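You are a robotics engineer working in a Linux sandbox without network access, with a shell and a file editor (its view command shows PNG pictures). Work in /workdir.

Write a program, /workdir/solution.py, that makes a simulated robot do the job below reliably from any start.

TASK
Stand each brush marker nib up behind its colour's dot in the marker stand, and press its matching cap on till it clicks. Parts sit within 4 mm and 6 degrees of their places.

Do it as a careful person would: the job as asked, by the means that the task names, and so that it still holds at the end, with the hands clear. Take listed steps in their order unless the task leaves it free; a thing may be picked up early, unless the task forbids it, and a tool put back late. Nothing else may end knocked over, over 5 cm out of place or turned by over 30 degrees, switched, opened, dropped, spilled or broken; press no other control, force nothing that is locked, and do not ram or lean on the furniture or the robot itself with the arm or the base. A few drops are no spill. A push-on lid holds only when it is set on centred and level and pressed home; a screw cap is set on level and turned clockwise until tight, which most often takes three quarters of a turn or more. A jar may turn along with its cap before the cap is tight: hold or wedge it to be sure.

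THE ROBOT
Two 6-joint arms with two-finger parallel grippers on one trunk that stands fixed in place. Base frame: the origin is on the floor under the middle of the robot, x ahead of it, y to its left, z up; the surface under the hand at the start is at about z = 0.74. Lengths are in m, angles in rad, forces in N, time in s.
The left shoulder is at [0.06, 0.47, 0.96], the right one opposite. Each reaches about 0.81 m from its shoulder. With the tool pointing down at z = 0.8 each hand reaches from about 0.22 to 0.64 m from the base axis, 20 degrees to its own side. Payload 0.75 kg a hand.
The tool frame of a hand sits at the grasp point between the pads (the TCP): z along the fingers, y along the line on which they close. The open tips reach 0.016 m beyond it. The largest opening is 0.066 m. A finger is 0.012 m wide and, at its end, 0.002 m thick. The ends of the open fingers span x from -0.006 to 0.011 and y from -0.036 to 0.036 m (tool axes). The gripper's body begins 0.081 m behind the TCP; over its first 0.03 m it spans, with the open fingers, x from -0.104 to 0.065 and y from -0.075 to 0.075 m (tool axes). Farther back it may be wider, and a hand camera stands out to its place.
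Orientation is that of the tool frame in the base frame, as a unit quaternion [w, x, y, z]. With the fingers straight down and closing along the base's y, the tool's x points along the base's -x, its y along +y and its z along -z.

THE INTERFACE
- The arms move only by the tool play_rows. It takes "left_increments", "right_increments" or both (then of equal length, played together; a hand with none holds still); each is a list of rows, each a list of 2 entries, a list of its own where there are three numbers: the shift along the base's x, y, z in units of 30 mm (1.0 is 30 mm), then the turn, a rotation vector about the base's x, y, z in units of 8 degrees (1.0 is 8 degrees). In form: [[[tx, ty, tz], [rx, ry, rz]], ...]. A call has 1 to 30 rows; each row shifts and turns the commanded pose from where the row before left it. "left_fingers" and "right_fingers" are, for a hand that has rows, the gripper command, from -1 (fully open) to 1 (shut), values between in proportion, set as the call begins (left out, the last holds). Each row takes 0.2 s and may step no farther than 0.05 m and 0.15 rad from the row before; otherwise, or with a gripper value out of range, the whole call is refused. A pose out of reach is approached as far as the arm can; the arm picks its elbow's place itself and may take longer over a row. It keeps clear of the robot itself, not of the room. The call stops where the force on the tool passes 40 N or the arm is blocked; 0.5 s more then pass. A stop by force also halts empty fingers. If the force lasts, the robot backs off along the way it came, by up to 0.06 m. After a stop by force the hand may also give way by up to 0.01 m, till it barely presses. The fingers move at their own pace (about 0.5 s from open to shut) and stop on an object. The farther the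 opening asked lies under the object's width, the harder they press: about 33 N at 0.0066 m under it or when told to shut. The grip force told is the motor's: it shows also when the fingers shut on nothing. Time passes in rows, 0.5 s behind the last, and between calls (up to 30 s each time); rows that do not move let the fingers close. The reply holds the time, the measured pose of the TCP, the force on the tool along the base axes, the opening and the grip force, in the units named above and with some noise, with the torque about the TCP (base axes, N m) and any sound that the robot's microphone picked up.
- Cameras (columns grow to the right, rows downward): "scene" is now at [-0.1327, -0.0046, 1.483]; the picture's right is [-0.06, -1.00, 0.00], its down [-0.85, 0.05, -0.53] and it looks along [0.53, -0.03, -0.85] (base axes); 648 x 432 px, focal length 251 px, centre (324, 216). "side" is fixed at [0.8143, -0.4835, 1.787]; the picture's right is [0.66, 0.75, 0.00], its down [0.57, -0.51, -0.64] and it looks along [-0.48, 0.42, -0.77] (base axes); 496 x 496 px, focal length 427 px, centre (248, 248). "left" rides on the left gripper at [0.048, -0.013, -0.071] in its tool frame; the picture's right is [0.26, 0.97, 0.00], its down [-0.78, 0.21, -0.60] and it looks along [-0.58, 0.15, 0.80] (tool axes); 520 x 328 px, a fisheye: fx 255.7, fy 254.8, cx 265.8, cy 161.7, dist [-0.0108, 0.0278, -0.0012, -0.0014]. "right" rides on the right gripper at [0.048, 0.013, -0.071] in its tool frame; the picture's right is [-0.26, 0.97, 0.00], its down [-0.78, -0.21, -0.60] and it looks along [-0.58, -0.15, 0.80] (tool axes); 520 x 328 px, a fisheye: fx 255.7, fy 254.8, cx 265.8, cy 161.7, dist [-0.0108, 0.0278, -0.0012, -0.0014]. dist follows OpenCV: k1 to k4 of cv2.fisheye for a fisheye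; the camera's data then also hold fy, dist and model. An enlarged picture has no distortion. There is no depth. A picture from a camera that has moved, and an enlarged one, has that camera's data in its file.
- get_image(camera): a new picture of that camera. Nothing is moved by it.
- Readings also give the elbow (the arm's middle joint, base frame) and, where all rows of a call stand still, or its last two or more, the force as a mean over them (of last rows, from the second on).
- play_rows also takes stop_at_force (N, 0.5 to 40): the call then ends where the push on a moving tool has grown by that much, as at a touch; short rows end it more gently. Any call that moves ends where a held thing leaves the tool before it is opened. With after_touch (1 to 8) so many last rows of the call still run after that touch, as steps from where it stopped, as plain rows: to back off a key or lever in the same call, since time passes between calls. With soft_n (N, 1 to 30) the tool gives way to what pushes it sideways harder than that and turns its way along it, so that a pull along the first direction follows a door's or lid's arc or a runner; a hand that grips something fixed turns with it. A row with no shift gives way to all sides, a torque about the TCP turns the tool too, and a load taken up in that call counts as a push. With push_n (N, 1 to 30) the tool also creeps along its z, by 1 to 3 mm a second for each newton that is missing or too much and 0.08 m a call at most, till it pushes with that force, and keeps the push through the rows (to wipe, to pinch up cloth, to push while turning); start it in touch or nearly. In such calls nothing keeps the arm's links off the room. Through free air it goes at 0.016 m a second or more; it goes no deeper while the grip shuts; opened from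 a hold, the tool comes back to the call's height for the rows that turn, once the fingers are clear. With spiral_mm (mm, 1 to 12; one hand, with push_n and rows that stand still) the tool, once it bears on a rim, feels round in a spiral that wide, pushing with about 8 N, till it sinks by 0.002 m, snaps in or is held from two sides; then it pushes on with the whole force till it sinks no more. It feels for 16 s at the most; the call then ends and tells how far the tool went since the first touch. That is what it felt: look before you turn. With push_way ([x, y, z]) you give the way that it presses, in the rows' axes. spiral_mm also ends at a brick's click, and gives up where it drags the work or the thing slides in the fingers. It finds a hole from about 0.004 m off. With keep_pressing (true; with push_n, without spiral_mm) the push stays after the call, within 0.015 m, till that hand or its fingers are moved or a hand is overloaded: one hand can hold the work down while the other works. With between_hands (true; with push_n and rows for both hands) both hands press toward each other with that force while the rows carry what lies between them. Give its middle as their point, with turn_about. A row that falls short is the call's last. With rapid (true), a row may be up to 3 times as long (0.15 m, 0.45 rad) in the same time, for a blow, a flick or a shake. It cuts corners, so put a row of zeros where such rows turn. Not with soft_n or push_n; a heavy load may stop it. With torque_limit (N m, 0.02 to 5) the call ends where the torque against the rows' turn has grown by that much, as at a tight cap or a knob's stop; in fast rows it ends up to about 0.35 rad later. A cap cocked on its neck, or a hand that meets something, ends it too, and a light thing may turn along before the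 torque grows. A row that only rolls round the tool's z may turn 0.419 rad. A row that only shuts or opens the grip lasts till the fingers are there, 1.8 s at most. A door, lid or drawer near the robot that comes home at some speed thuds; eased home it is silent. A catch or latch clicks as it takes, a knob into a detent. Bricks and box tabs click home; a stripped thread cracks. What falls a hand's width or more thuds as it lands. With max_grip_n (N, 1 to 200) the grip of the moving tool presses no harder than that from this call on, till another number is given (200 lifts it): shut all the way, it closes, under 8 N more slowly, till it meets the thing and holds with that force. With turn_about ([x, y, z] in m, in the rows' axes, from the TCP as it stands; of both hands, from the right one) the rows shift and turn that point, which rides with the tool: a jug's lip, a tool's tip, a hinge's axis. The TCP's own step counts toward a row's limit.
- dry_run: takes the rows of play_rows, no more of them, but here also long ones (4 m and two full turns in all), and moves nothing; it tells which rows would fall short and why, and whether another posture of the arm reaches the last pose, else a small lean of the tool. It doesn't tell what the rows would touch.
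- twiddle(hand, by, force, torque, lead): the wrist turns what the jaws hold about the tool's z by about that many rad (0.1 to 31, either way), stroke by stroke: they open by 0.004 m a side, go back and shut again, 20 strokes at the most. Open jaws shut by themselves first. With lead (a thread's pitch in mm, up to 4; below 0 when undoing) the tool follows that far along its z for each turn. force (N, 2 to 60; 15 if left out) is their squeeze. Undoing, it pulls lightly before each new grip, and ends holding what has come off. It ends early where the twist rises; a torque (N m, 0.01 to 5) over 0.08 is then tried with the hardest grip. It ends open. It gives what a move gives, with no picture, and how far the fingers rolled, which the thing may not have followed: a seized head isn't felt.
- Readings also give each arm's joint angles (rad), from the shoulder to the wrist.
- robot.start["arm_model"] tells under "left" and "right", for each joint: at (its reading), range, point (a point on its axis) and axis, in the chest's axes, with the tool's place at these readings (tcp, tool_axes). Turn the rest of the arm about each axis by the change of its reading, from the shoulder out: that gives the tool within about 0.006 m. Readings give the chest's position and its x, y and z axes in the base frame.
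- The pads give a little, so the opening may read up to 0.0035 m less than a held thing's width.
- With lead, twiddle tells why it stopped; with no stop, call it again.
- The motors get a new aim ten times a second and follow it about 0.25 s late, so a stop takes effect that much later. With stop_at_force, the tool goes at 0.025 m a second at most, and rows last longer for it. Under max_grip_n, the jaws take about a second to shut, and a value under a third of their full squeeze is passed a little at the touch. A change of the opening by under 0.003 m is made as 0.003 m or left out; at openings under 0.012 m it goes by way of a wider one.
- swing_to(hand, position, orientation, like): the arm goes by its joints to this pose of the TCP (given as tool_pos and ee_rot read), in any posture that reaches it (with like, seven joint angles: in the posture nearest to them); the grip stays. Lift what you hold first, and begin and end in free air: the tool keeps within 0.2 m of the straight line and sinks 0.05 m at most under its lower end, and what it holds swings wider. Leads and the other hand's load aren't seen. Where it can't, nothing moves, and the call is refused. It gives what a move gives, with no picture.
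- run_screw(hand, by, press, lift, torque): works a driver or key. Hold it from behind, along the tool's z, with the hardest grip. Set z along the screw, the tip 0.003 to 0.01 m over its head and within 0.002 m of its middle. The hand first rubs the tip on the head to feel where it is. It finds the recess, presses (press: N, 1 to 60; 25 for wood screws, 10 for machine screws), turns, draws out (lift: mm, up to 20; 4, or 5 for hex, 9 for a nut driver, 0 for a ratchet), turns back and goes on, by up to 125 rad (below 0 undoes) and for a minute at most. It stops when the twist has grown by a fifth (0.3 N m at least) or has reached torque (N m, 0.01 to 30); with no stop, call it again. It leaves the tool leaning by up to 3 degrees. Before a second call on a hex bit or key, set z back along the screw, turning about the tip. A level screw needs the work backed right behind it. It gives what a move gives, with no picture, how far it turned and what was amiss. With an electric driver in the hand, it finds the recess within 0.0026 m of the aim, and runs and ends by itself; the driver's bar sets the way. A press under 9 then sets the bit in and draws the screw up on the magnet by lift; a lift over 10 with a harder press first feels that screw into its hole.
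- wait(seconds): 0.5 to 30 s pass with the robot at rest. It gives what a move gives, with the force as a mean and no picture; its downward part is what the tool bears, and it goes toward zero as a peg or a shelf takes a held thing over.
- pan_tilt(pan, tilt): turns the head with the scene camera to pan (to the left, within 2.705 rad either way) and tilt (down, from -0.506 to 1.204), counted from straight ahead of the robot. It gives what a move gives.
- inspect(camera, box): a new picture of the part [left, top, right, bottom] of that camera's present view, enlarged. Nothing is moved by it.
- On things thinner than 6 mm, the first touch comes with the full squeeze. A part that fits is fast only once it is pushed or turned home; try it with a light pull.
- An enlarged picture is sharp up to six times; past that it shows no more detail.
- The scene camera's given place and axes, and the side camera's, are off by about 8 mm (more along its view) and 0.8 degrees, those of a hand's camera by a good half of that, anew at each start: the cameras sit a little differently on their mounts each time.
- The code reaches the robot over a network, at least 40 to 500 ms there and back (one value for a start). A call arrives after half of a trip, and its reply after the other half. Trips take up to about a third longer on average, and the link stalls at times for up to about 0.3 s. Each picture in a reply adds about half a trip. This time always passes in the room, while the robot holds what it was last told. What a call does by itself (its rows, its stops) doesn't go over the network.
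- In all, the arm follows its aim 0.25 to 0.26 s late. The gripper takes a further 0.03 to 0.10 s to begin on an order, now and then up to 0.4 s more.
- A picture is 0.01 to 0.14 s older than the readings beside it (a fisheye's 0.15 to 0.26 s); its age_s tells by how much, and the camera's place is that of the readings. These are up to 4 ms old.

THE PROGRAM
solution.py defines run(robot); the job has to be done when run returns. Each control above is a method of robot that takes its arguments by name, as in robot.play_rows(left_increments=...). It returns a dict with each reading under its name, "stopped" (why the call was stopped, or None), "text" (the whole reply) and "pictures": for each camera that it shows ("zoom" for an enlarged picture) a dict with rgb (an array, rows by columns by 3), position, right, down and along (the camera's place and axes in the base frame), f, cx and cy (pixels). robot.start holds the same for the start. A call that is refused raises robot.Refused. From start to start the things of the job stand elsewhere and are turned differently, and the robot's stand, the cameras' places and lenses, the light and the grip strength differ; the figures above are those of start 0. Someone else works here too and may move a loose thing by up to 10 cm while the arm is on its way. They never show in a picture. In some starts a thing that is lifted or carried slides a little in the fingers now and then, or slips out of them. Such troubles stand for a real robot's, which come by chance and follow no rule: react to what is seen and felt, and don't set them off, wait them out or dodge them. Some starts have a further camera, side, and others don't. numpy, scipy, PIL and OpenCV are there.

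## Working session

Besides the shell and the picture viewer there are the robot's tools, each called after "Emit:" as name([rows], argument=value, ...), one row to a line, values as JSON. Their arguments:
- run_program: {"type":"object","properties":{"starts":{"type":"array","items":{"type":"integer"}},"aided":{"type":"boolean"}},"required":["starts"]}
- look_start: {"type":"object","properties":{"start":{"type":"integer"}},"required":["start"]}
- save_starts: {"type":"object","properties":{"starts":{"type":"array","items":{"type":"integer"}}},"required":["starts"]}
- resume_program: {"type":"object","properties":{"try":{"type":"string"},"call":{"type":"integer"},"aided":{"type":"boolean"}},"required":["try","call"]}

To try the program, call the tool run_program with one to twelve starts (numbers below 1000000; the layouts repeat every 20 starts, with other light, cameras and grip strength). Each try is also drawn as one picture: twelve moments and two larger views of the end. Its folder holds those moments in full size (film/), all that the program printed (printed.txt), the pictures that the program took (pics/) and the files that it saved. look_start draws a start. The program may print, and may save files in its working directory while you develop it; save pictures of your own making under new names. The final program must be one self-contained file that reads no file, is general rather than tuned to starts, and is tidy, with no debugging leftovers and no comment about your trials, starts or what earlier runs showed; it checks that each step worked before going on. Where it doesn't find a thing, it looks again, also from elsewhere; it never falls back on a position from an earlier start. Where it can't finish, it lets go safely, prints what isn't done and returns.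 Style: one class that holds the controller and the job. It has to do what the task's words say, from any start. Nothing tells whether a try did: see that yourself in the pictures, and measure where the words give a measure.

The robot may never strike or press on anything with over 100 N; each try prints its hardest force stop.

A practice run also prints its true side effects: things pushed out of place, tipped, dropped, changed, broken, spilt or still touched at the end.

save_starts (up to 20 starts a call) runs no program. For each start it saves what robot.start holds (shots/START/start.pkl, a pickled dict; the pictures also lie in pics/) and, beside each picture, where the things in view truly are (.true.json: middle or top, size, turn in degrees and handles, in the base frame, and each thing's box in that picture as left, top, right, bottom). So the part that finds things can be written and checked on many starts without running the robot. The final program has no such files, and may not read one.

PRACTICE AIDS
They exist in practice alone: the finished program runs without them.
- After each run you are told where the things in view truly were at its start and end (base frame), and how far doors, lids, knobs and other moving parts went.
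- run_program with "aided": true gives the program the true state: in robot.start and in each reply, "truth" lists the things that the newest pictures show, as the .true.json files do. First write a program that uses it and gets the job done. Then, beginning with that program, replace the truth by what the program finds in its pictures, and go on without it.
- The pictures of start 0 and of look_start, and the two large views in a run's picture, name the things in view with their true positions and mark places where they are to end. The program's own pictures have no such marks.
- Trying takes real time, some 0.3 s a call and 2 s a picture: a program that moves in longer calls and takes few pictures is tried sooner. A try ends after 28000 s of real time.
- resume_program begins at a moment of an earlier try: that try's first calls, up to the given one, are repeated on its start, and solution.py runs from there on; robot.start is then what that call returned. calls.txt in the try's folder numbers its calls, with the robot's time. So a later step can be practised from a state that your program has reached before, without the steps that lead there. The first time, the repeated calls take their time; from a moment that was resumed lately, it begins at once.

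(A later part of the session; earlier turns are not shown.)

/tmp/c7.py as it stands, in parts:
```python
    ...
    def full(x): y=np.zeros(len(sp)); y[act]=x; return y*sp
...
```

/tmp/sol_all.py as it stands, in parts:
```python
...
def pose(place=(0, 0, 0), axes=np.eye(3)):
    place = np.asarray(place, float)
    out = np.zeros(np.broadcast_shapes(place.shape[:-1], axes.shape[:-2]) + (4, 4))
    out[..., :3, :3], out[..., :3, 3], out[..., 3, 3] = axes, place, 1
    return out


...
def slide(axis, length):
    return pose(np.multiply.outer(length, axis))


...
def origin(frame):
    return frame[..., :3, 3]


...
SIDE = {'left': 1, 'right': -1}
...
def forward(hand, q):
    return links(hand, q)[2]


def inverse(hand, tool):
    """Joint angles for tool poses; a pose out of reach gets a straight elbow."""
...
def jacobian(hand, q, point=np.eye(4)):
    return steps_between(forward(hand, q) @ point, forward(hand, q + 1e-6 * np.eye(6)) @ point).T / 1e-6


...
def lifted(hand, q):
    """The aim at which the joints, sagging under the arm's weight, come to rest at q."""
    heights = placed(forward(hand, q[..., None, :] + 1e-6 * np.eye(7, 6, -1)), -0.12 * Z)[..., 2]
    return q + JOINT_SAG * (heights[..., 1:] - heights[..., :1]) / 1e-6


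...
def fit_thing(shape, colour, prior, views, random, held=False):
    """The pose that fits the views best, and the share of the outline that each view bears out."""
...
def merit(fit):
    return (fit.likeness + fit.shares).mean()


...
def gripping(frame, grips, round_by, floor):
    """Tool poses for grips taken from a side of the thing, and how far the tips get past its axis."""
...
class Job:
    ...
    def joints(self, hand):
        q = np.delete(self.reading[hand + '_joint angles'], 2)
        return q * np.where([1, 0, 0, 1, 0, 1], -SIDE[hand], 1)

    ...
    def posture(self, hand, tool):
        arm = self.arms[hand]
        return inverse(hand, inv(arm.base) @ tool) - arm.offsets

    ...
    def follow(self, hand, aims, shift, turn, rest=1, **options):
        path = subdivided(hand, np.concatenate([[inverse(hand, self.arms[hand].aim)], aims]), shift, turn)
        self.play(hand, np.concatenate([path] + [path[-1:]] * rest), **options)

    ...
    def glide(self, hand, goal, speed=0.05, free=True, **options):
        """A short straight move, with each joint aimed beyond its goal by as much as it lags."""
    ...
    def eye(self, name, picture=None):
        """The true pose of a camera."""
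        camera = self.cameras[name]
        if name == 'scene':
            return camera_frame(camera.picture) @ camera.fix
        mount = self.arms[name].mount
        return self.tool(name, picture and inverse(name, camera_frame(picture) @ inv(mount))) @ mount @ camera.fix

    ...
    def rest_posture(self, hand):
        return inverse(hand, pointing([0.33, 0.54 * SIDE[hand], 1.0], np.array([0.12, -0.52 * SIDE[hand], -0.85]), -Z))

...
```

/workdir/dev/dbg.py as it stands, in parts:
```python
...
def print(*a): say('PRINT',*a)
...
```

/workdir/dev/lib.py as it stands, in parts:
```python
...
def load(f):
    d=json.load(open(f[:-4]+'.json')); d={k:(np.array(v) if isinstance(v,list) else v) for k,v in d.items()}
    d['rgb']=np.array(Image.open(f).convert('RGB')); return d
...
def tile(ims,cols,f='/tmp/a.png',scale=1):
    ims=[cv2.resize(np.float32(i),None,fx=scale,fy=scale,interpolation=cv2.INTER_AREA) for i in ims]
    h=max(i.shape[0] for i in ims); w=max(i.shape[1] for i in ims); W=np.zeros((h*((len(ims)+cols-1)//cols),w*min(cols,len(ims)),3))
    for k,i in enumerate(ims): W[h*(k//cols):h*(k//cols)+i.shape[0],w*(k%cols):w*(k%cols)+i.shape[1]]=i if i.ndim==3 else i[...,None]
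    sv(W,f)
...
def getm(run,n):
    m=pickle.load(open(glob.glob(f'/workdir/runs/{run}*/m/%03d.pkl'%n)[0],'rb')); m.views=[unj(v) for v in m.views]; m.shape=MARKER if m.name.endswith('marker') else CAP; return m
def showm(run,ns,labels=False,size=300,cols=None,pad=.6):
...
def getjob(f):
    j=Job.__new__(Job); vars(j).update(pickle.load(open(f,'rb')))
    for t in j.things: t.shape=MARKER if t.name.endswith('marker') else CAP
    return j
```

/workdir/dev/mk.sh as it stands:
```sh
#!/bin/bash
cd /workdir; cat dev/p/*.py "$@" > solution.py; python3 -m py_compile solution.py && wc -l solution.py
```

View /workdir/runs/013_start19/film.png

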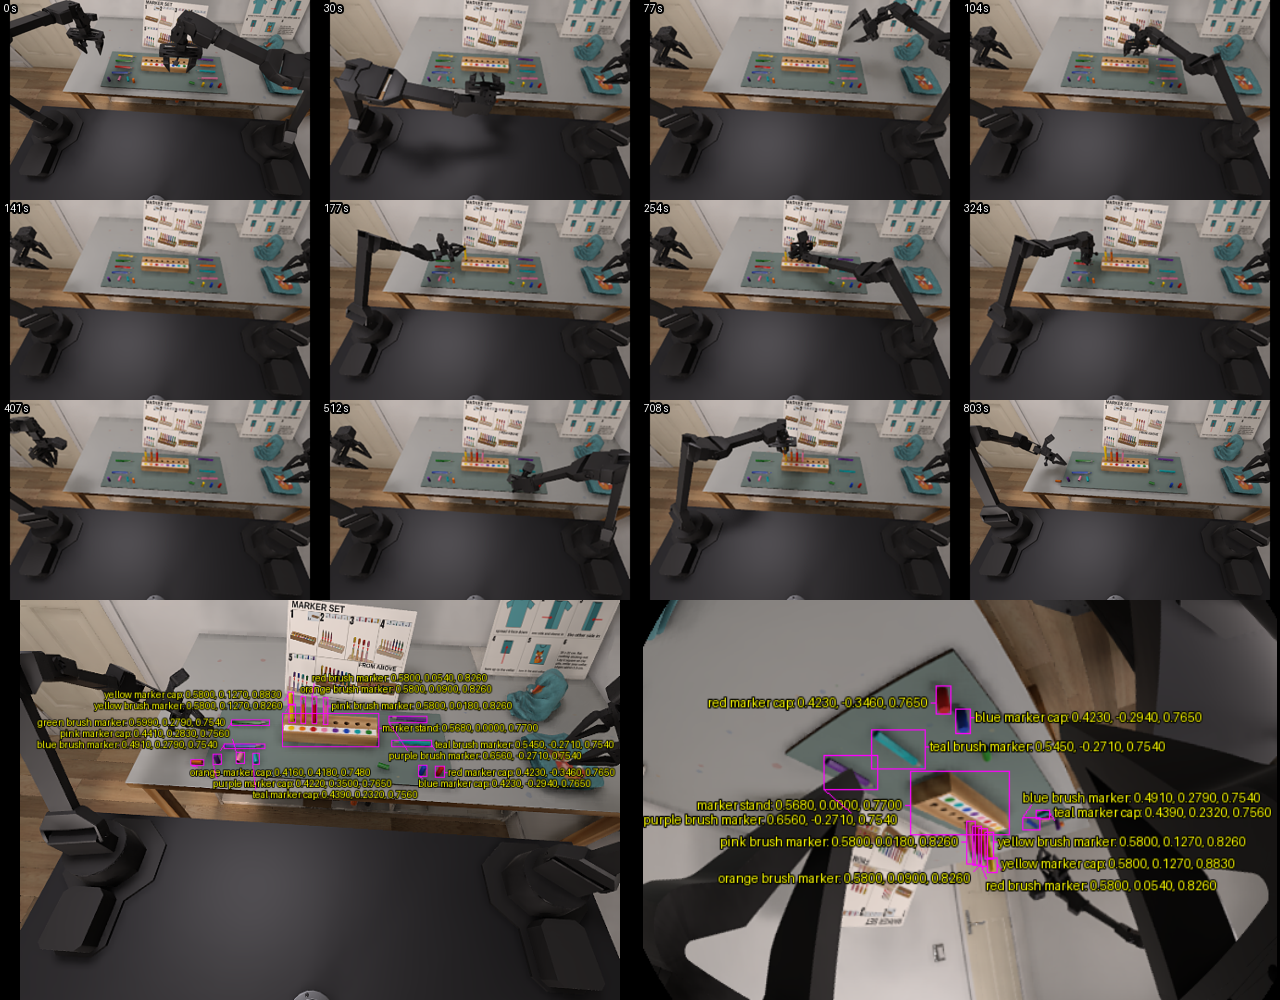

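```bash
cd /workdir && python3 - <<'E'
import sys; sys.path.insert(0,'/workdir/dev')
from lib import *
np.set_printoptions(precision=2)
showm('013_start19',[51,17],True,300,6,.8)
m=getm('013_start19',51)
for p in m.priors:
  for s in range(3):
    f=fit_thing(m.shape,m.colour,p,m.views,np.random.default_rng(s),True); print(f.likeness,f.shares,np.degrees(np.arccos(f.frame[2,2])),merit(f))
j=getjob(sorted(glob.glob('runs/013_start19/s/0339*'))[0]); print(j.posture('left',m.priors[0].frame@inv(inv(gripping(np.eye(4),np.array([np.radians(54),np.pi,.024]),0,-1)[0]))))
E
sed -n '/^634/,/^845/p' runs/013_start5/log.txt | grep -E "PLAN|lower|check_hold|FAIL|lift" | cut -c1-170
```

```text
[0.63 0.8  0.31] [0.44 0.51 0.36] 1.4479520509213457 1.0190879098915715
[0.63 0.8  0.31] [0.42 0.53 0.36] 0.3937703742304936 1.0188300959575762
[0.63 0.81 0.31] [0.46 0.53 0.34] 0.9925912707689184 1.0279488385350712
[0.65 0.8  0.31] [0.5  0.56 0.31] 6.357723570555766 1.0430291053288725
[0.66 0.8  0.32] [0.55 0.54 0.27] 9.275844012811865 1.0470678112717275
[0.67 0.79 0.32] [0.52 0.54 0.27] 11.41968877637599 1.0372825825095944
[-0.61  0.67  1.1  -0.05  0.77 -0.02]
634/451 PLAN purple marker right lean -14 cam above s 40 cost 7.0 at [ 64.7 -23.3  75.5] via [ 45.7 -16.2  75.5] up 0 cpu 1.4
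659/462   lift [ 645.4 -252.1  802.7] F [2.2, -0.4, -2.2] gap 0.0116 26.3 true [ 649.2 -219.6  786.3] 90 in hand [27.7  0.5 24. ]
680/474 PLAN purple marker right lean 12 cam below s 92 cost 2.3 at [ 47.4 -21.2  75.5]  cpu 0.1
698/482   lift [ 483.2 -255.9  798.9] F [-0.9, -0.4, -2.9] gap 0.0133 26.3 true [ 475.2 -227.6  786.3] 90 in hand [26.2  0.4 18.3]
707/489  m71 check_hold purple marker d [0.2 2.  0.2] turn 0.6 tilt 0.6 like [ 8 86 26] sh [22 73 34] err [ 0.2  1.1 -0.3] 0
716/499  m72 check_hold purple marker d [-0.6  1.6 -0.7] turn 0.9 tilt 0.7 like [ 6 81 29] sh [17 66 37] err [-0.3  1.4 -0.4] 1
721/506  m73 check_hold purple marker d [ 0.6 -0.8  1.6] turn 0.6 tilt 0.5 like [ 7 80 26] sh [18 71 36] err [ 0.7  0.6 -0.6] 2
725/507   lower [ 2.6  2.2 35. ] F [-4.5, -3.3, 2.2] gap 0.0129 26.2 true [560.2  13.4 861.3] 2 in hand [26.1  0.4 18.3]
728/508   lower [ 3.3  3.  32.7] F [0.0, -0.8, 4.2] gap 0.0129 25.6 true [560.2  14.4 859.3] 2 in hand [25.6  0.8 18.9]
732/509   lower [ 5.3  4.7 32.3] F [-5.9, -3.4, 7.6] gap 0.0129 25.9 true [562.2  14.4 859.3] 2 in hand [25.5 -0.1 17.8]
734/510   lift [557.2  -0.6 915. ] F [5.9, 4.1, -3.2] gap 0.0129 25.9 true [561.2  11.4 885.3] 2 in hand [26.7 -0.1 18.3]
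737/517  m74 check_hold purple marker d [ 0.6 -1.1  0.2] turn 0.6 tilt 0.4 like [12 81 28] sh [29 75 40] err [-0.1  0.4  0.1] 1
744/526  m75 check_hold purple marker d [-0.2  0.2 -1.5] turn 0.0 tilt 0.1 like [ 6 83 26] sh [17 69 36] err [ 0.9  1.5 -0. ] 1
748/527   lower [ 0.9  2.7 33.8] F [-3.6, -2.3, 1.0] gap 0.0129 26.5 true [559.2  14.4 862.3] 1 in hand [25.1 -0.1 18.6]
751/528   lower [ 4.6  3.6 32.4] F [-5.0, -2.1, 2.6] gap 0.0129 25.6 true [562.2  14.4 859.3] 2 in hand [26.8  0.  18.2]
755/529   lower [ 4.9  4.4 31.1] F [-4.0, -3.7, 10.1] gap 0.0129 25.7 true [562.2  14.4 859.3] 2 in hand [25.5  0.3 18.2]
757/530   lift [558.   -0.2 915.1] F [5.4, 3.1, -3.2] gap 0.0129 26.2 true [561.2  12.4 886.3] 2 in hand [25.9 -0.2 18.2]
760/537  m76 check_hold purple marker d [-0.2  0.7  1.3] turn 0.3 tilt 0.4 like [ 8 82 27] sh [19 71 39] err [0.6 0.8 0.1] 1
771/549  m77 check_hold purple marker d [-0.6  0.5 -1.1] turn 0.3 tilt 0.5 like [ 5 81 30] sh [15 70 41] err [0.4 1.8 0.3] 1
774/555  m78 check_hold purple marker d [ 0.7 -1.6 -0.5] turn 1.1 tilt 1.1 like [ 7 82 25] sh [18 70 33] err [0.6 0.8 0. ] 2
778/556   lower [ 0.   3.5 36. ] F [-4.1, -2.1, 1.4] gap 0.0129 25.5 true [559.2  14.4 864.3] 1 in hand [25.9 -0.6 18. ]
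781/557   lower [ 1.   1.7 28.7] F [-0.3, 0.3, 1.7] gap 0.0129 26.0 true [559.2  13.4 857.3] 1 in hand [25.5  0.6 18.3]
785/558   lower [ 3.   5.2 30.4] F [-7.7, -4.6, 6.2] gap 0.0129 26.2 true [561.2  15.4 859.3] 1 in hand [25.2  0.1 18.1]
787/559   lift [559.3   1.2 914.9] F [6.5, 2.9, -3.0] gap 0.0129 26.3 true [561.2  13.4 885.3] 1 in hand [26.6  0.6 17.9]
787/559 FAIL purple marker it does not go into its hole ['advance', 'advance', 'stand_marker']
790/561   lift [562.    0.5 947.5] F [5.6, 2.9, -2.1] gap 0.0129 25.9 true [564.2  13.4 918.3] 1 in hand [26.2  0.7 18.4]
817/579 PLAN purple marker right lean 12 cam below s 92 cost 2.3 at [ 47.7 -21.   75.5]  cpu 0.1
837/587   lift [ 470.4 -253.8  796.4] F [-1.7, -1.0, -2.5] gap 0.0129 26.1 true [ 473.2 -223.6  786.3] 90 in hand [27.7  0.6 16. ]
847/595  m83 check_hold purple marker d [ 1.5  0.4 -2.7] turn 0.5 tilt 0.7 like [ 7 87 21] sh [18 73 40] err [ 0.6 -0.6 -0.6] 1
854/603  m84 check_hold purple marker d [ 0.3 -0.   0.5] turn 0.2 tilt 0.2 like [ 7 85 23] sh [15 73 40] err [ 0.6 -0.8 -0.2] 0
857/604   lower [-0.8 -0.7 25.4] F [-4.9, -2.1, 2.2] gap 0.0129 26.0 true [558.2  13.4 854.3] 1 in hand [26.5 -0.6 16.7]
858/605   lower [-0.9 -0.6 16.8] F [-4.8, -3.1, 1.6] gap 0.0129 26.2 true [557.2  13.4 845.3] 0 in hand [26.9  0.4 16.7]
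860/606   lower [ 0.5  0.2 10.2] F [-3.8, -2.9, 1.9] gap 0.0129 26.2 true [558.2  14.4 838.3] 1 in hand [27.3  0.6 17. ]
862/607   lower [-0.5 -0.1  1.3] F [-4.0, -2.0, 3.1] gap 0.0129 26.8 true [558.2  13.4 829.3] 0 in hand [27.4 -0.4 16.6]
872/618 PLAN blue marker left lean 20 cam below s 92 cost 2.9 at [47.7 34.3 75.5]  cpu 0.1
890/626   lift [478.4 297.6 799.8] F [-0.4, 0.5, -2.8] gap 0.0129 25.5 true [475.2 329.4 788.3] 90 in hand [26.  -1.2 21.9]
897/633  m89 check_hold blue marker d [ 0.3 -1.8 -0.8] turn 0.7 tilt 0.5 like [24 56 89] sh [45 50 73] err [ 1.  -0.5 -0.4] 0
900/638  m90 check_hold blue marker d [-0.2  0.3 -0.7] turn 0.1 tilt 0.1 like [20 56 86] sh [38 50 68] err [ 0.8  0.4 -1.4] 0
902/639   lower [-0.2  1.4 26.6] F [-3.1, 2.4, 2.0] gap 0.0129 26.1 true [594.2  12.4 855.3] 0 in hand [25.8 -1.1 21.6]
904/640   lower [-0.   1.  18.2] F [-5.5, 2.7, 2.7] gap 0.0129 25.9 true [594.2  12.4 845.3] 0 in hand [27.5 -1.3 21.8]
906/641   lower [-0.5  1.7  9.2] F [-3.1, 2.9, 2.5] gap 0.0129 26.0 true [594.2  12.4 838.3] 0 in hand [25.4 -0.7 21.7]
907/642   lower [1.  0.2 5. ] F [-7.3, 4.2, 2.9] gap 0.0129 25.8 true [595.2  11.4 832.3] 0 in hand [27.1 -0.9 22.2]
918/653 PLAN teal marker right lean 12 cam above s 92 cost 6.3 at [ 53.6 -23.4  75.5]  cpu 1.9
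947/666   lift [ 534.2 -196.1  796.6] F [1.7, 1.1, -2.2] gap 0.0129 26.0 true [ 533.2 -221.6  785.3] 90 in hand [-22.5  -0.   16.4]
954/673  m95 check_hold teal marker d [ 0.7  0.1 -0.5] turn 0.4 tilt 0.5 like [19 90 27] sh [25 78 32] err [0.4 0.1 0.4] 1
960/681  m96 check_hold teal marker d [0.1 0.  0.4] turn 0.2 tilt 0.2 like [13 89 23] sh [24 79 29] err [ 0.6 -0.8 -0.2] 1
964/682   lower [ 0.5  0.3 28.4] F [-5.6, -5.1, 1.5] gap 0.0129 26.0 true [631.2   9.4 855.3] 1 in hand [-23.2  -0.4  17.4]
965/683   lower [-0.4  0.1 17.4] F [-6.0, -2.9, 3.0] gap 0.0129 25.9 true [631.2   9.4 845.3] 1 in hand [-22.2  -0.2  17.6]
967/684   lower [-0.2 -0.1 10.3] F [-5.7, -3.9, 2.7] gap 0.0129 26.1 true [631.2   8.4 837.3] 1 in hand [-23.2   0.2  17.1]
969/685   lower [-0.8 -0.3  0.5] F [-5.0, -4.2, 2.3] gap 0.0129 25.7 true [630.2   8.4 828.3] 1 in hand [-22.4  -0.5  16.8]
988/699 FAIL green marker neither hand can get at it ['advance', 'advance', 'plan', 'plan']
1000/706 FAIL green marker neither hand can get at it ['advance', 'advance', 'plan', 'plan']
1012/713 FAIL green marker neither hand can get at it ['advance', 'advance', 'plan', 'plan']
1024/720 FAIL green marker neither hand can get at it ['advance', 'advance', 'plan', 'plan']
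1036/727 FAIL green marker neither hand can get at it ['advance', 'advance', 'plan', 'plan']
1048/734 FAIL green marker neither hand can get at it ['advance', 'advance', 'plan', 'plan']
    except Exception as e: say(s.t(),'FAIL',name,e,[x.name for x in traceback.extract_tb(e.__traceback__)][2:]); s.snap('fail'); s.fails=getattr(s,'fails',0)+1; assert s.
```

View /tmp/a.png

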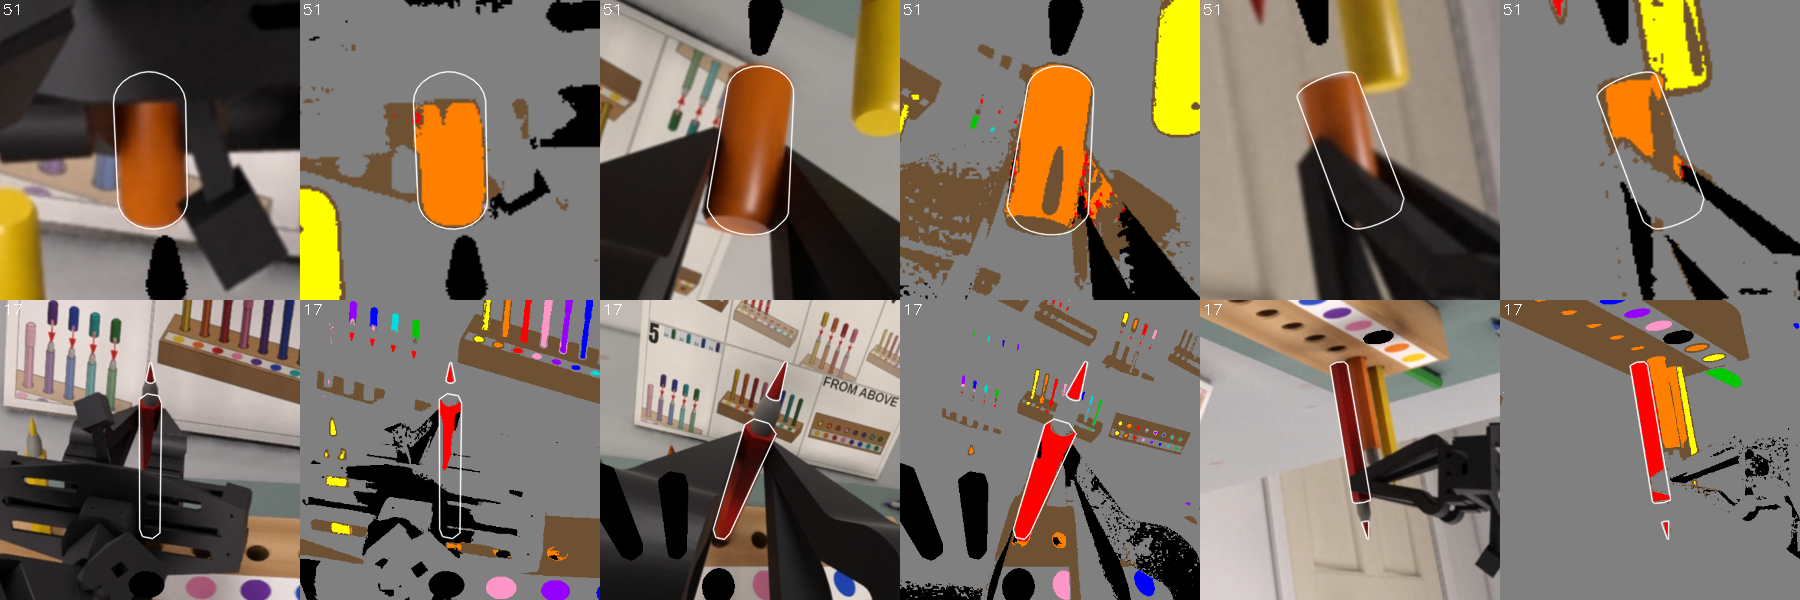

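```bash
cd /workdir && cat > dev/x6.py <<'E'
import pickle
class Rec(Job):
    log=[]; tag=''
    def play(s,hand,aims,gap=None,**o):
        b=s.reading; super().play(hand,aims,gap,**o); r=s.reading
        s.log.append(dict(hand=hand,tag=s.tag,aims=aims,q=s.joints(hand),pos=r[hand+'_tool_pos'],rot=r[hand+'_ee_rot'],t=r['time'],F=r[hand+'_force'],M=r[hand+'_moment']))
def run(robot):
    j=Rec(robot); rng=np.random.default_rng(1)
    for h in SIDE: j.follow(h,[j.rest_posture(h)],.035,.125)
    for h in SIDE:
        for place,lean,roll,side in (((.5,0,.93),12,np.pi,225),((.42,.08,.95),54,0,235)):
            t=gripping(pose(np.array(place)*[1,SIDE[h],1]),np.array([np.radians(lean),roll,0]),np.radians(side*-SIDE[h]),0)[0]
            j.tag='travel'; j.follow(h,lifted(h,inverse(h,slide(Z,.02)@t))[None],.035,.125,2); j.arms[h].bias[:]=0
            for k in range(6):
                for z in (.012,.003,.003,.003,-.004,-.012,.02):
                    j.tag='glide'; j.glide(h,pose(np.r_[rng.normal(size=2)*.0015,z])@t,(.04,.012)[k%2])
                    if k>=4: j.tag='wait'; j.play(h,j.log[-1]['aims'][-1:].repeat(5,0))
        j.tag='travel'; j.follow(h,[j.rest_posture(h)],.035,.125)
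    pickle.dump(j.log,open('moves.pkl','wb'))
E
dev/mk.sh dev/x6.py; python3 - <<'E'
import sys; sys.path.insert(0,'/workdir/dev')
from lib import *
for h in SIDE:
  for place,lean,roll,side in (((.5,0,.93),12,np.pi,225),((.42,.08,.95),54,0,235)):
    t=gripping(pose(np.array(place)*[1,SIDE[h],1]),np.array([np.radians(lean),roll,0]),np.radians(side*-SIDE[h]),0)[0]; print(inverse(h,t))
j=getjob(glob.glob('runs/013_start5/s/0559*')[0]); print(j.joints('right'))
j=getjob(glob.glob('runs/013_start19/s/0374*')[0]); print(j.joints('left'),j.arms['left'].bias,inverse('left',j.arms['left'].aim))
st=pickle.load(open('shots/0/start.pkl','rb')); print([k['range'] for k in st['arm_model']['left']['joints']] if 'joints' in st['arm_model']['left'] else st['arm_model']['left'])
E
```

```text
1357 solution.py
[-0.8334  0.5981  1.7001  3.0469  0.5196 -3.0694]
[-0.785   0.2565  1.7223 -0.1968  0.5505 -2.8312]
[ 0.8334  0.5981  1.7001 -3.0469  0.5196  3.0694]
[0.785  0.2565 1.7223 0.1968 0.5505 2.8312]
[ 0.525  0.932  1.117  1.768  0.857 -2.068]
[-0.688 -0.154  2.857  0.314  0.173 -1.079] [-0.0173  2.6931 -5.521  -0.0592  2.8046  0.577 ] [2.4375 0.3758 3.0857 1.917  0.0289 0.5237]
{'at': [0.46408, -0.06632, 0.0, 1.74812, 0.0, 1.48039, 0.46338], 'range': [[-3.05433, 3.05433], [-1.81514, 1.22173], [0.0, 0.0], [0.03491, 3.10669], [-3.05433, 3.05433], [-1.8326, 2.19911], [-3.05433, 3.05433]], 'point': [[0.06, 0.47, -0.048], [0.06, 0.47, 0.0], [0.06, 0.47, 0.0], [0.0954, 0.4523, 0.3033], [0.2731, 0.3633, 0.2811], [0.362, 0.3188, 0.27], [0.3601, 0.3198, 0.1653]], 'axis': [[0.0, 0.0, -1.0], [0.4476, 0.8942, 0.0], [0.0, 0.0, 0.0], [0.4476, 0.8942, 0.0], [-0.8887, 0.4448, 0.1109], [0.4476, 0.8942, 0.0001], [0.0184, -0.0093, 0.9998]], 'slides': [False, False, False, False, False, False, False], 'tcp':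 [0.3584, 0.3207, 0.0703], 'tool_axes': [[-0.9998, -0.0002, 0.0177], [0.0, 1.0, 0.0093], [-0.0177, 0.0093, -0.9998]]}
```

```bash
cd /workdir && sed -i 's/((.5,0,.93),12,np.pi,225)/((.52,0,.93),12,np.pi,262)/; s/((.42,.08,.95),54,0,235)/((.42,.08,.95),54,0,260)/' dev/x6.py && dev/mk.sh dev/x6.py && python3 - <<'E'
import sys; sys.path.insert(0,'/workdir/dev')
from lib import *
for h in SIDE:
  for place,lean,roll,side in (((.52,0,.93),12,np.pi,262),((.42,.08,.95),54,0,260)):
    t=gripping(pose(np.array(place)*[1,SIDE[h],1]),np.array([np.radians(lean),roll,0]),np.radians(side*-SIDE[h]),0)[0]; print(inverse(h,t))
E
```

```text
1357 solution.py
[-0.559   0.7806  1.3383 -1.7689  0.8694  2.115 ]
[-0.6709  0.3271  1.6152 -0.5808  0.7905 -2.0868]
[ 0.559   0.7806  1.3383  1.7689  0.8694 -2.115 ]
[0.6709 0.3271 1.6152 0.5808 0.7905 2.0868]
```

Emit:
run_program(starts=[5,19], aided=true)

```text
start 5: the program ran to its end; ended at 496 s after 232 calls; force stops 0; side effects: none; picture: runs/014_start5/film.png
truly, at the start (base frame, m): marker stand middle [0.54, 0.004, 0.77], turned -3.0 degrees; yellow brush marker middle [0.634, 0.324, 0.754], turned 99.0 degrees; orange brush marker middle [0.587, -0.227, 0.754], turned 79.0 degrees; red brush marker middle [0.525, 0.323, 0.754], turned 99.0 degrees; pink brush marker middle [0.475, -0.228, 0.754], turned 81.0 degrees; purple brush marker middle [0.647, -0.218, 0.754], turned 74.0 degrees; blue brush marker middle [0.476, 0.33, 0.754], turned 104.0 degrees; teal brush marker middle [0.535, -0.219, 0.754], turned 75.0 degrees; green brush marker middle [0.583, 0.332, 0.754], turned 102.0 degrees; yellow marker cap middle [0.413, -0.191, 0.765], turned 91.0 degrees; orange marker cap middle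 [0.408, 0.241, 0.765], turned 91.0 degrees; red marker cap middle [0.414, -0.295, 0.765], turned 91.0 degrees; pink marker cap middle [0.417, 0.334, 0.756], turned 74.0 degrees; purple marker cap middle [0.406, 0.397, 0.765], turned 91.0 degrees; blue marker cap middle [0.413, -0.243, 0.765], turned 91.0 degrees; teal marker cap middle [0.408, 0.293, 0.765], turned 91.0 degrees
truly, at the end (base frame, m): marker stand middle [0.54, 0.004, 0.77], turned -3.0 degrees; yellow brush marker middle [0.634, 0.324, 0.754], turned 99.0 degrees; orange brush marker middle [0.587, -0.227, 0.754], turned 79.0 degrees; red brush marker middle [0.525, 0.323, 0.754], turned 99.0 degrees; pink brush marker middle [0.475, -0.228, 0.754], turned 81.0 degrees; purple brush marker middle [0.647, -0.218, 0.754], turned 74.0 degrees; blue brush marker middle [0.476, 0.33, 0.754], turned 104.0 degrees; teal brush marker middle [0.535, -0.219, 0.754], turned 75.0 degrees; green brush marker middle [0.583, 0.332, 0.754], turned 102.0 degrees; yellow marker cap middle [0.413, -0.191, 0.765], turned 91.0 degrees; orange marker cap middle [0.408, 0.241, 0.765], turned 91.0 degrees; red marker cap middle [0.414, -0.295, 0.765], turned 91.0 degrees; pink marker cap middle [0.417, 0.334, 0.756], turned 74.0 degrees; purple marker cap middle [0.406, 0.397, 0.765], turned 91.0 degrees; blue marker cap middle [0.413, -0.243, 0.765], turned 91.0 degrees; teal marker cap middle [0.408, 0.293, 0.765], turned 91.0 degrees

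start 19: the program ran to its end; ended at 566 s after 232 calls; force stops 0; side effects: none; picture: runs/014_start19/film.png
truly, at the start (base frame, m): marker stand middle [0.568, 0.0, 0.77], turned -90.0 degrees; yellow brush marker middle [0.65, 0.271, 0.754], turned 111.0 degrees; orange brush marker middle [0.597, -0.279, 0.754], turned 68.0 degrees; red brush marker middle [0.541, 0.271, 0.754], turned 111.0 degrees; pink brush marker middle [0.485, -0.279, 0.754], turned 69.0 degrees; purple brush marker middle [0.656, -0.271, 0.754], turned 64.0 degrees; blue brush marker middle [0.491, 0.279, 0.754], turned 116.0 degrees; teal brush marker middle [0.545, -0.271, 0.754], turned 65.0 degrees; green brush marker middle [0.599, 0.279, 0.754], turned 114.0 degrees; yellow marker cap middle [0.423, -0.242, 0.765], turned 90.0 degrees; orange marker cap middle [0.423, 0.19, 0.765], turned 90.0 degrees; red marker cap middle [0.423, -0.346, 0.765], turned 90.0 degrees; pink marker cap middle [0.441, 0.285, 0.756], turned 170.0 degrees; purple marker cap middle [0.423, 0.346, 0.765], turned 90.0 degrees; blue marker cap middle [0.423, -0.294, 0.765], turned 90.0 degrees; teal marker cap middle [0.44, 0.23, 0.756], turned -161.0 degrees
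truly, at the end (base frame, m): marker stand middle [0.568, 0.0, 0.77], turned -90.0 degrees; yellow brush marker middle [0.65, 0.271, 0.754], turned 111.0 degrees; orange brush marker middle [0.597, -0.279, 0.754], turned 68.0 degrees; red brush marker middle [0.541, 0.271, 0.754], turned 111.0 degrees; pink brush marker middle [0.485, -0.279, 0.754], turned 69.0 degrees; purple brush marker middle [0.656, -0.271, 0.754], turned 64.0 degrees; blue brush marker middle [0.491, 0.279, 0.754], turned 116.0 degrees; teal brush marker middle [0.545, -0.271, 0.754], turned 65.0 degrees; green brush marker middle [0.599, 0.279, 0.754], turned 114.0 degrees; yellow marker cap middle [0.423, -0.242, 0.765], turned 90.0 degrees; orange marker cap middle [0.423, 0.19, 0.765], turned 90.0 degrees; red marker cap middle [0.423, -0.346, 0.765], turned 90.0 degrees; pink marker cap middle [0.441, 0.285, 0.756], turned 170.0 degrees; purple marker cap middle [0.423, 0.346, 0.765], turned 90.0 degrees; blue marker cap middle [0.423, -0.294, 0.765], turned 90.0 degrees; teal marker cap middle [0.44, 0.23, 0.756], turned -161.0 degrees
```

```bash
cd /workdir && python3 - <<'E'
import sys; sys.path.insert(0,'/workdir/dev')
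from lib import *
ims=[]
for n in (5,19):
  L=pickle.load(open(f'runs/014_start{n}/moves.pkl','rb'))
  for h in SIDE:
    l=[x for x in L if x['hand']==h]
    for k in range(6):
        im=np.full((260,260,3),255,np.uint8)
        for g in range(-20,21,10): cv2.line(im,(0,130-5*g),(260,130-5*g),(200,200,200)); cv2.line(im,(130+4*g,0),(130+4*g,260),(200,200,200))
        seg=0
        for a,b in zip(l,l[1:]):
            seg+=b['tag']=='travel'
            if b['tag']=='travel': continue
            mv=(b['q']-a['q'])[k]*1e3; sl=(b['aims'][-1]-lifted(h,b['q']))[k]*1e3
            cv2.circle(im,(int(130+4*np.clip(mv,-31,31)),int(130-5*sl)),2,(0,160,0) if b['tag']=='wait' else [(255,0,0),(0,0,255)][seg-1],-1)
        cv2.putText(im,f'{n} {h} q{k+1}',(2,14),0,.5,(0,0,0)); cv2.rectangle(im,(0,0),(259,259),0); ims.append(im)
tile(ims,6)
print(np.std([origin(forward(x['hand'],x['q']))-x['pos'] for x in L],0)*1e3,np.mean([origin(forward(x['hand'],x['q']))-x['pos'] for x in L],0)*1e3)
E
```

```text
[0.3076 0.299  0.3905] [0.0187 0.001  0.0141]
```

View /tmp/a.png

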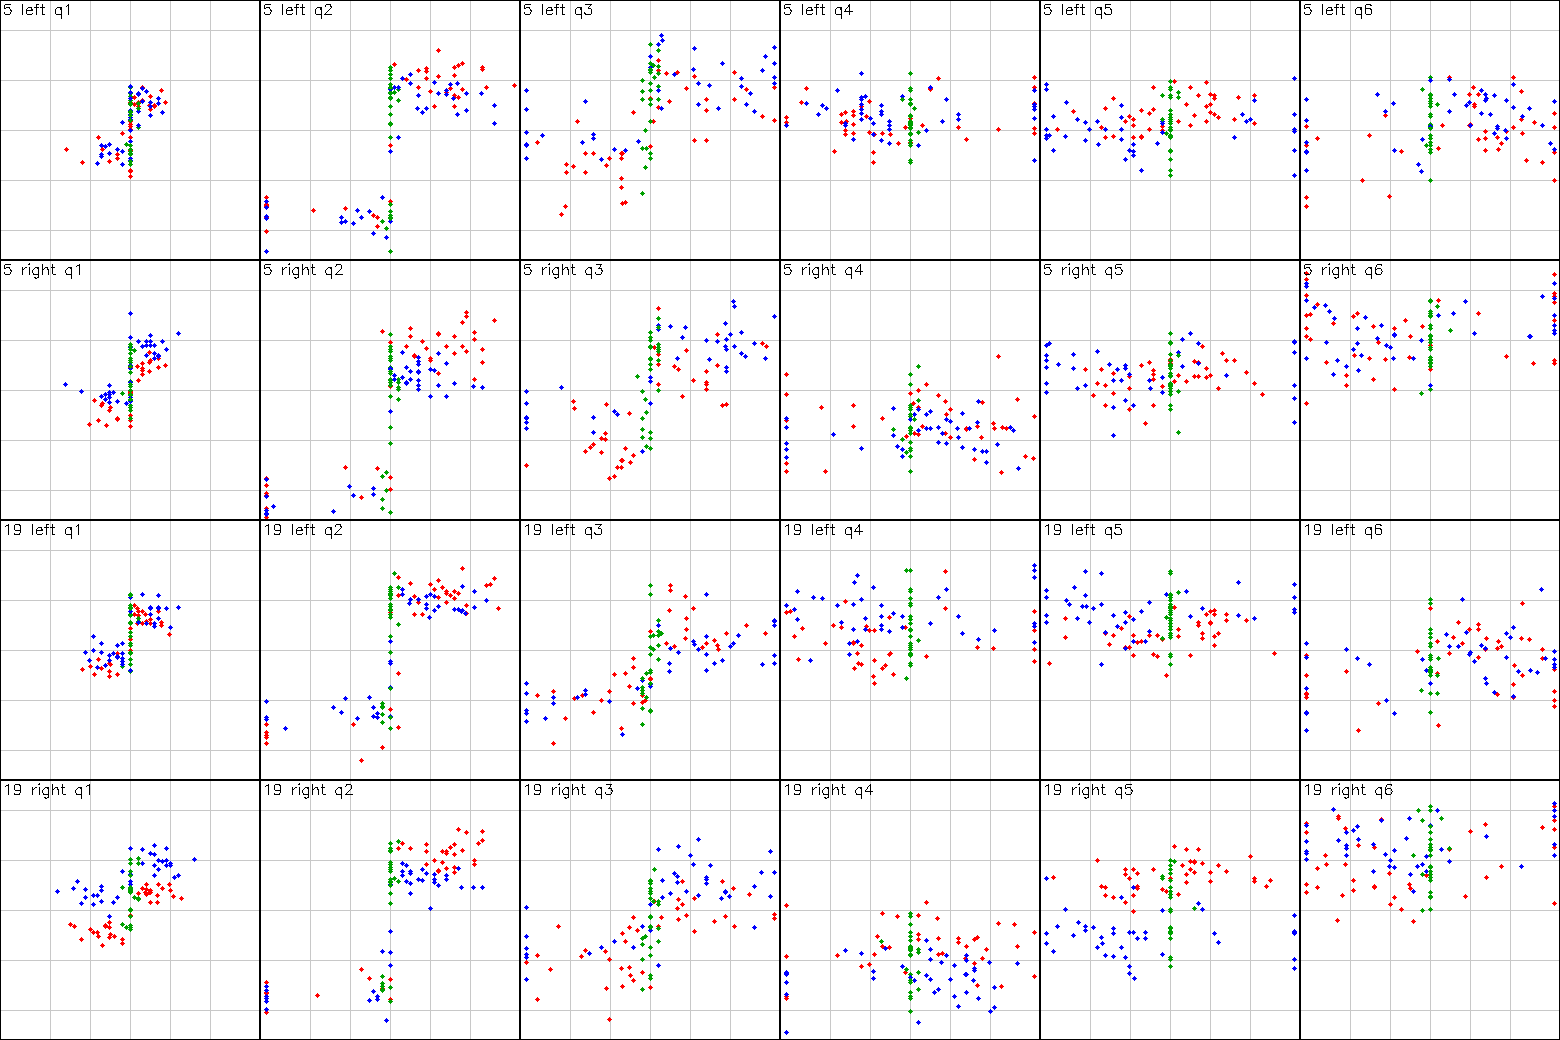

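```bash
cd /workdir && python3 - <<'E'
import sys; sys.path.insert(0,'/workdir/dev')
from lib import *
np.set_printoptions(precision=1)
L=pickle.load(open(f'runs/014_start5/moves.pkl','rb')); h='right'
l=[x for x in L if x['hand']==h]
for a,b in list(zip(l,l[1:]))[1:44]:
    print(b['tag'][0],'%2d'%len(b['aims']),'daim',np.int32(((b['aims'][-1]-a['aims'][-1])*1e3).round()),'dq',np.int32(((b['q']-a['q'])*1e3).round()),'slack',np.int32(((b['aims'][-1]-lifted(h,b['q']))*1e3).round()),'tau',jacobian(h,b['q']).T@np.r_[b['F'],b['M']]*10)
np.set_printoptions(precision=2)
for n in (5,19):
  L=pickle.load(open(f'runs/014_start{n}/moves.pkl','rb'))
  for h in SIDE:
    l=[x for x in L if x['hand']==h]; P=[(a,b) for a,b in list(zip(l,l[1:]))[1:57] if b['tag']=='glide']
    S=np.array([b['aims'][-1]-lifted(h,b['q']) for a,b in P])*1e3; T=np.array([jacobian(h,b['q']).T@np.r_[b['F'],b['M']] for a,b in P]); M=np.array([b['q']-a['q'] for a,b in P])*1e3
    out=[]
    for k in range(6):
        ok=abs(M[:,k])>1.5; A=np.c_[np.ones(len(S)),np.sign(M[:,k])]; c=np.linalg.lstsq(A[ok],S[ok,k],rcond=None)[0]; r=(S[:,k]-A@c)[ok]
        B=np.c_[np.ones(len(S)),T[:,k]]; d=np.linalg.lstsq(B,S[:,k],rcond=None)[0]
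        out.append('lag %.1f sd %.1f ac %.1f | K %.0f sd %.1f'%(c[1],r.std(),np.corrcoef(r[1:],r[:-1])[0,1],-1e3/d[1],(S[:,k]-B@d).std()))
    print(n,h,out)
E
```

```text
g  3 daim [  1  24  -1  20   7 -31] dq [  0  26  -7  18   6 -21] slack [  0  14 -16  -2   3   3] tau [11.9 -7.2  4.8 -2.8  7.4 -0.2]
g  3 daim [  0  21  -8   9   2 -15] dq [  0  19  -8   9   0 -14] slack [ -1  15 -15  -2   5   2] tau [10.7 -7.   7.3 -3.   8.8  0.4]
g  2 daim [ 0  2 -2 -5  1  9] dq [ 0  5 -4  1  0 -2] slack [ -1  12 -13  -9   6  13] tau [  8.9 -10.5   3.7  -2.2   8.1  -0.2]
g  3 daim [  9 -31  29  11  -6 -14] dq [  5  -3  19  16  -4 -14] slack [  4 -16  -3 -14   4  13] tau [-13.6  11.8  -5.8   2.5 -10.8  -0. ]
g  3 daim [-18  33 -21  -7  19 -10] dq [ -8   9 -12 -14  19  -9] slack [ -6   8 -12  -7   3  12] tau [ 4.4 -5.9  7.3 -3.2  6.8 -0.3]
g  3 daim [ 14  25 -15  21 -16  -6] dq [  3  19 -10  21 -17  -5] slack [  5  15 -18  -7   4  11] tau [ 6.3 -4.5  7.4 -3.5  7.5  0.1]
g  8 daim [-10 -81  -4 -63  -4  91] dq [  0 -49  -7 -59  -5  84] slack [ -5 -18 -14 -11   5  17] tau [ 1.9 14.5  8.9 -2.8 -1.4  0.1]
g 13 daim [ 18  33  21  26  -3 -35] dq [  5   5   8  29   1 -40] slack [  8  11  -1 -13   2  22] tau [-0.3 -9.  -3.3  1.2  2.2 -0.1]
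g  8 daim [-21  16   4   3  20 -14] dq [-6 18  2 -1 16 -6] slack [-7  9  1 -9  6 14] tau [-0.3 -6.5 -4.5  2.1  0.1  0.6]
g  8 daim [ 12 -29   8   9 -16 -10] dq [  0   0   2   0 -10   0] slack [  5 -20   7  -1   0   4] tau [-12.    8.5  -4.    1.6  -7.9  -0.5]
g  3 daim [  3  -7  11  10   5 -13] dq [  3 -11  14  17   0 -15] slack [  4 -16   4  -7   6   6] tau [-10.9   9.5  -6.5   2.9  -9.4   0.1]
g  9 daim [ -3  47 -32   3   4 -10] dq [  0  21 -16   3   7 -13] slack [  1  10 -12  -7   3  10] tau [  8.3 -12.5   3.6  -2.5   8.5  -0.3]
g 13 daim [-18  13  28   7  10 -20] dq [-10  16  14   9   7 -24] slack [-7  7  1 -9  5 13] tau [-2.8 -4.6 -2.1  1.   0.   0.2]
g 26 daim [ 13 -86 -27 -58 -23  97] dq [  3 -58 -14 -61 -21  96] slack [  3 -21 -11  -6   4  14] tau [-0.3 16.3 10.6 -3.2 -2.1  0.1]
g  4 daim [  3  43 -10  22  13 -29] dq [  0  14  -7  23   8 -30] slack [  6   9 -14  -8   9  15] tau [ 7.6 -9.7  5.2 -2.8  7.9 -0.2]
g  6 daim [ -5  15  29  14   5 -23] dq [  0  12  18  23   9 -31] slack [  1  11  -3 -17   4  23] tau [  6.8 -12.   -8.1   2.4   2.7   0.1]
g  3 daim [ 11  15 -49 -21 -19  33] dq [  7  16 -37 -21 -14  37] slack [  5  11 -15 -16  -1  19] tau [11.2 -2.2  9.6 -4.3  8.5 -0.4]
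g  3 daim [ -5 -39  52  22  12 -39] dq [  0  -7  28   7   9 -21] slack [ -1 -22   9  -1   3   1] tau [ -5.8  16.8  -3.1   1.6 -10.5   0.2]
g  4 daim [ -7  31   6  18  -3 -26] dq [  0   0  14  31  -4 -44] slack [ -7  10   1 -14   3  19] tau [  2.1 -13.1  -6.8   2.6   3.2   0.4]
g  3 daim [ 14  22 -27   7   9  -6] dq [ 2 18 -9  2  6  0] slack [  5  14 -17  -9   6  13] tau [ 3.2 -2.   9.  -3.3  5.5 -0.1]
g  7 daim [-15 -83   7 -60 -19  89] dq [ -7 -46  -5 -54  -6  79] slack [ -3 -24  -5 -15  -7  23] tau [-2.1 14.2  3.5 -1.1 -4.6 -0.4]
g  9 daim [  4  33  -5  15   5 -26] dq [  0  -2   0  10  -7 -18] slack [  1  12 -10 -10   5  15] tau [  6.  -11.2  -0.5  -0.1   6.5   0.1]
g 13 daim [  3  21  24  18  16 -26] dq [  2  21  14  18  13 -28] slack [ 2 12  0 -9  7 17] tau [-0.7 -5.9 -6.5  2.2 -1.4 -0. ]
g  9 daim [ -8 -11 -23  -3  -9   9] dq [  0   0 -19  -7  -4  19] slack [-6  1 -4 -6  2  7] tau [13.8  0.8  9.6 -4.   7.6 -0. ]
g  9 daim [  6  12  26  12   3 -23] dq [  0   6  17  14   2 -31] slack [ 0  7  5 -8  3 15] tau [  1.6 -17.9 -11.7   3.2   3.   -0.4]
g  4 daim [  1  11 -24   6   2  -6] dq [ 0  8 -5  1  0  0] slack [  1  10 -14  -3   5   9] tau [11.3 -6.7  6.7 -3.5  9.  -0.4]
g  5 daim [  6  19  -5  16   4 -21] dq [  3  23 -11  21   7 -19] slack [ 4  6 -9 -8  3  7] tau [  6.2 -11.5   2.5  -1.1   7.7   0.5]
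g 22 daim [-13 -88  19 -64 -23  91] dq [ -3 -64   6 -71 -19  92] slack [ -6 -19   5  -1  -1   6] tau [-5.9 17.9  1.8 -0.1 -7.9 -0.2]
g  4 daim [  5  35   5  32  14 -44] dq [  0  10   1  36  10 -49] slack [-1  6  8 -5  3 11] tau [ 9.4 -5.1 -0.9  0.3  3.8  0.2]
w  5 daim [0 0 0 0 0 0] dq [0 0 0 0 0 0] slack [-1  6  8 -5  3 11] tau [-1.5 -8.8 -5.   2.1  1.3  0.2]
g  6 daim [  9  17   4  11 -10 -15] dq [  3  12  11  14 -10 -19] slack [ 4 11  2 -8  3 15] tau [ 4.8 -1.  -1.9  1.   1.1  0.4]
w  5 daim [0 0 0 0 0 0] dq [0 0 2 0 0 0] slack [ 4 11  0 -8  3 15] tau [-1.8 -8.5 -6.7  2.2  0.7 -0.1]
g  3 daim [-13   2 -18  -9  17  13] dq [ -3   4  -6 -14  14  12] slack [ -6   9 -12  -3   6  15] tau [ 7.9 -3.9  6.5 -2.8  6.1 -0.1]
w  5 daim [0 0 0 0 0 0] dq [0 0 0 0 0 0] slack [ -6   9 -12  -3   6  15] tau [ 9.3 -4.   6.4 -2.8  6.4 -0.1]
g  2 daim [  6   8 -15   7 -13   4] dq [  0  10 -15   9  -4   2] slack [  0   6 -11  -5  -3  18] tau [12.9 -7.3  5.2 -3.2  9.  -0.5]
w  5 daim [0 0 0 0 0 0] dq [ 0  0 -2  0  0  0] slack [ 0  6 -9 -5 -3 18] tau [ 7.  -3.   6.6 -3.6  6.6 -0.6]
g  3 daim [-10   2  38  11  15 -38] dq [ -7   4  17  10  12 -30] slack [-3  5 11 -4  0 10] tau [-1.7 -4.8 -4.4  1.4 -0.9  0.1]
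w  5 daim [0 0 0 0 0 0] dq [0 0 2 0 0 0] slack [-3  5  9 -4  0 10] tau [ -3.5 -16.8 -12.2   4.3   0.5   0.3]
g  3 daim [ 16  22 -31   9 -14  -9] dq [  7  19 -12   4 -10  -5] slack [  6   8 -10   1  -4   7] tau [ 8.4 -8.7  4.5 -2.6  8.  -0.2]
w  5 daim [0 0 0 0 0 0] dq [0 0 0 0 0 0] slack [  6   8 -10   1  -4   7] tau [11.4 -8.4  3.6 -2.4  8.8 -0.2]
g 11 daim [  4 -87  21 -50 -13  85] dq [  5 -58   7 -52 -18  86] slack [  5 -21   4   3   1   5] tau [-7.5 12.9  0.8  0.1 -6.6 -0.3]
w  5 daim [0 0 0 0 0 0] dq [ 0 -1  0  0  0  0] slack [  5 -20   4   3   1   5] tau [-3.2 18.2  6.2 -1.7 -5.2 -0.1]
g  9 daim [-17  33   3  26  21 -43] dq [ -9   6   2  22  21 -35] slack [-2  7  5  7  1 -3] tau [  6.9 -11.   -2.1  -0.1   4.6  -0.3]
5 left ['lag 5.1 sd 1.7 ac 0.4 | K 417 sd 4.9', 'lag 13.1 sd 2.6 ac 0.1 | K 96 sd 4.8', 'lag 7.1 sd 4.9 ac 0.1 | K 89 sd 5.2', 'lag 1.7 sd 3.7 ac 0.1 | K -144 sd 3.6', 'lag 1.5 sd 2.6 ac -0.1 | K -4412639 sd 3.1', 'lag 3.3 sd 5.3 ac 0.3 | K 12 sd 5.4']
5 right ['lag 4.7 sd 1.5 ac 0.2 | K 1153 sd 4.2', 'lag 13.0 sd 5.9 ac 0.0 | K 82 sd 5.6', 'lag 7.8 sd 4.7 ac 0.3 | K 88 sd 6.2', 'lag 0.5 sd 5.3 ac 0.3 | K 279 sd 5.2', 'lag 1.3 sd 2.9 ac 0.2 | K -2099 sd 3.1', 'lag 1.5 sd 6.3 ac 0.3 | K -382 sd 6.3']
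19 left ['lag 4.9 sd 1.4 ac 0.3 | K 494 sd 4.5', 'lag 13.6 sd 5.4 ac -0.1 | K 80 sd 5.0', 'lag 7.0 sd 4.0 ac 0.1 | K 98 sd 4.7', 'lag 1.2 sd 4.5 ac 0.1 | K 803 sd 4.5', 'lag 1.3 sd 2.5 ac 0.3 | K 13437 sd 3.2', 'lag 3.2 sd 5.5 ac 0.0 | K 9 sd 5.7']
19 right ['lag 4.1 sd 1.2 ac 0.2 | K 3023 sd 3.9', 'lag 13.6 sd 2.4 ac 0.3 | K 93 sd 4.4', 'lag 5.2 sd 4.2 ac 0.1 | K 127 sd 5.1', 'lag 1.0 sd 4.5 ac 0.1 | K 247 sd 4.5', 'lag 1.4 sd 2.4 ac -0.1 | K 2407 sd 2.9', 'lag 2.8 sd 6.4 ac 0.3 | K 12 sd 6.5']
```

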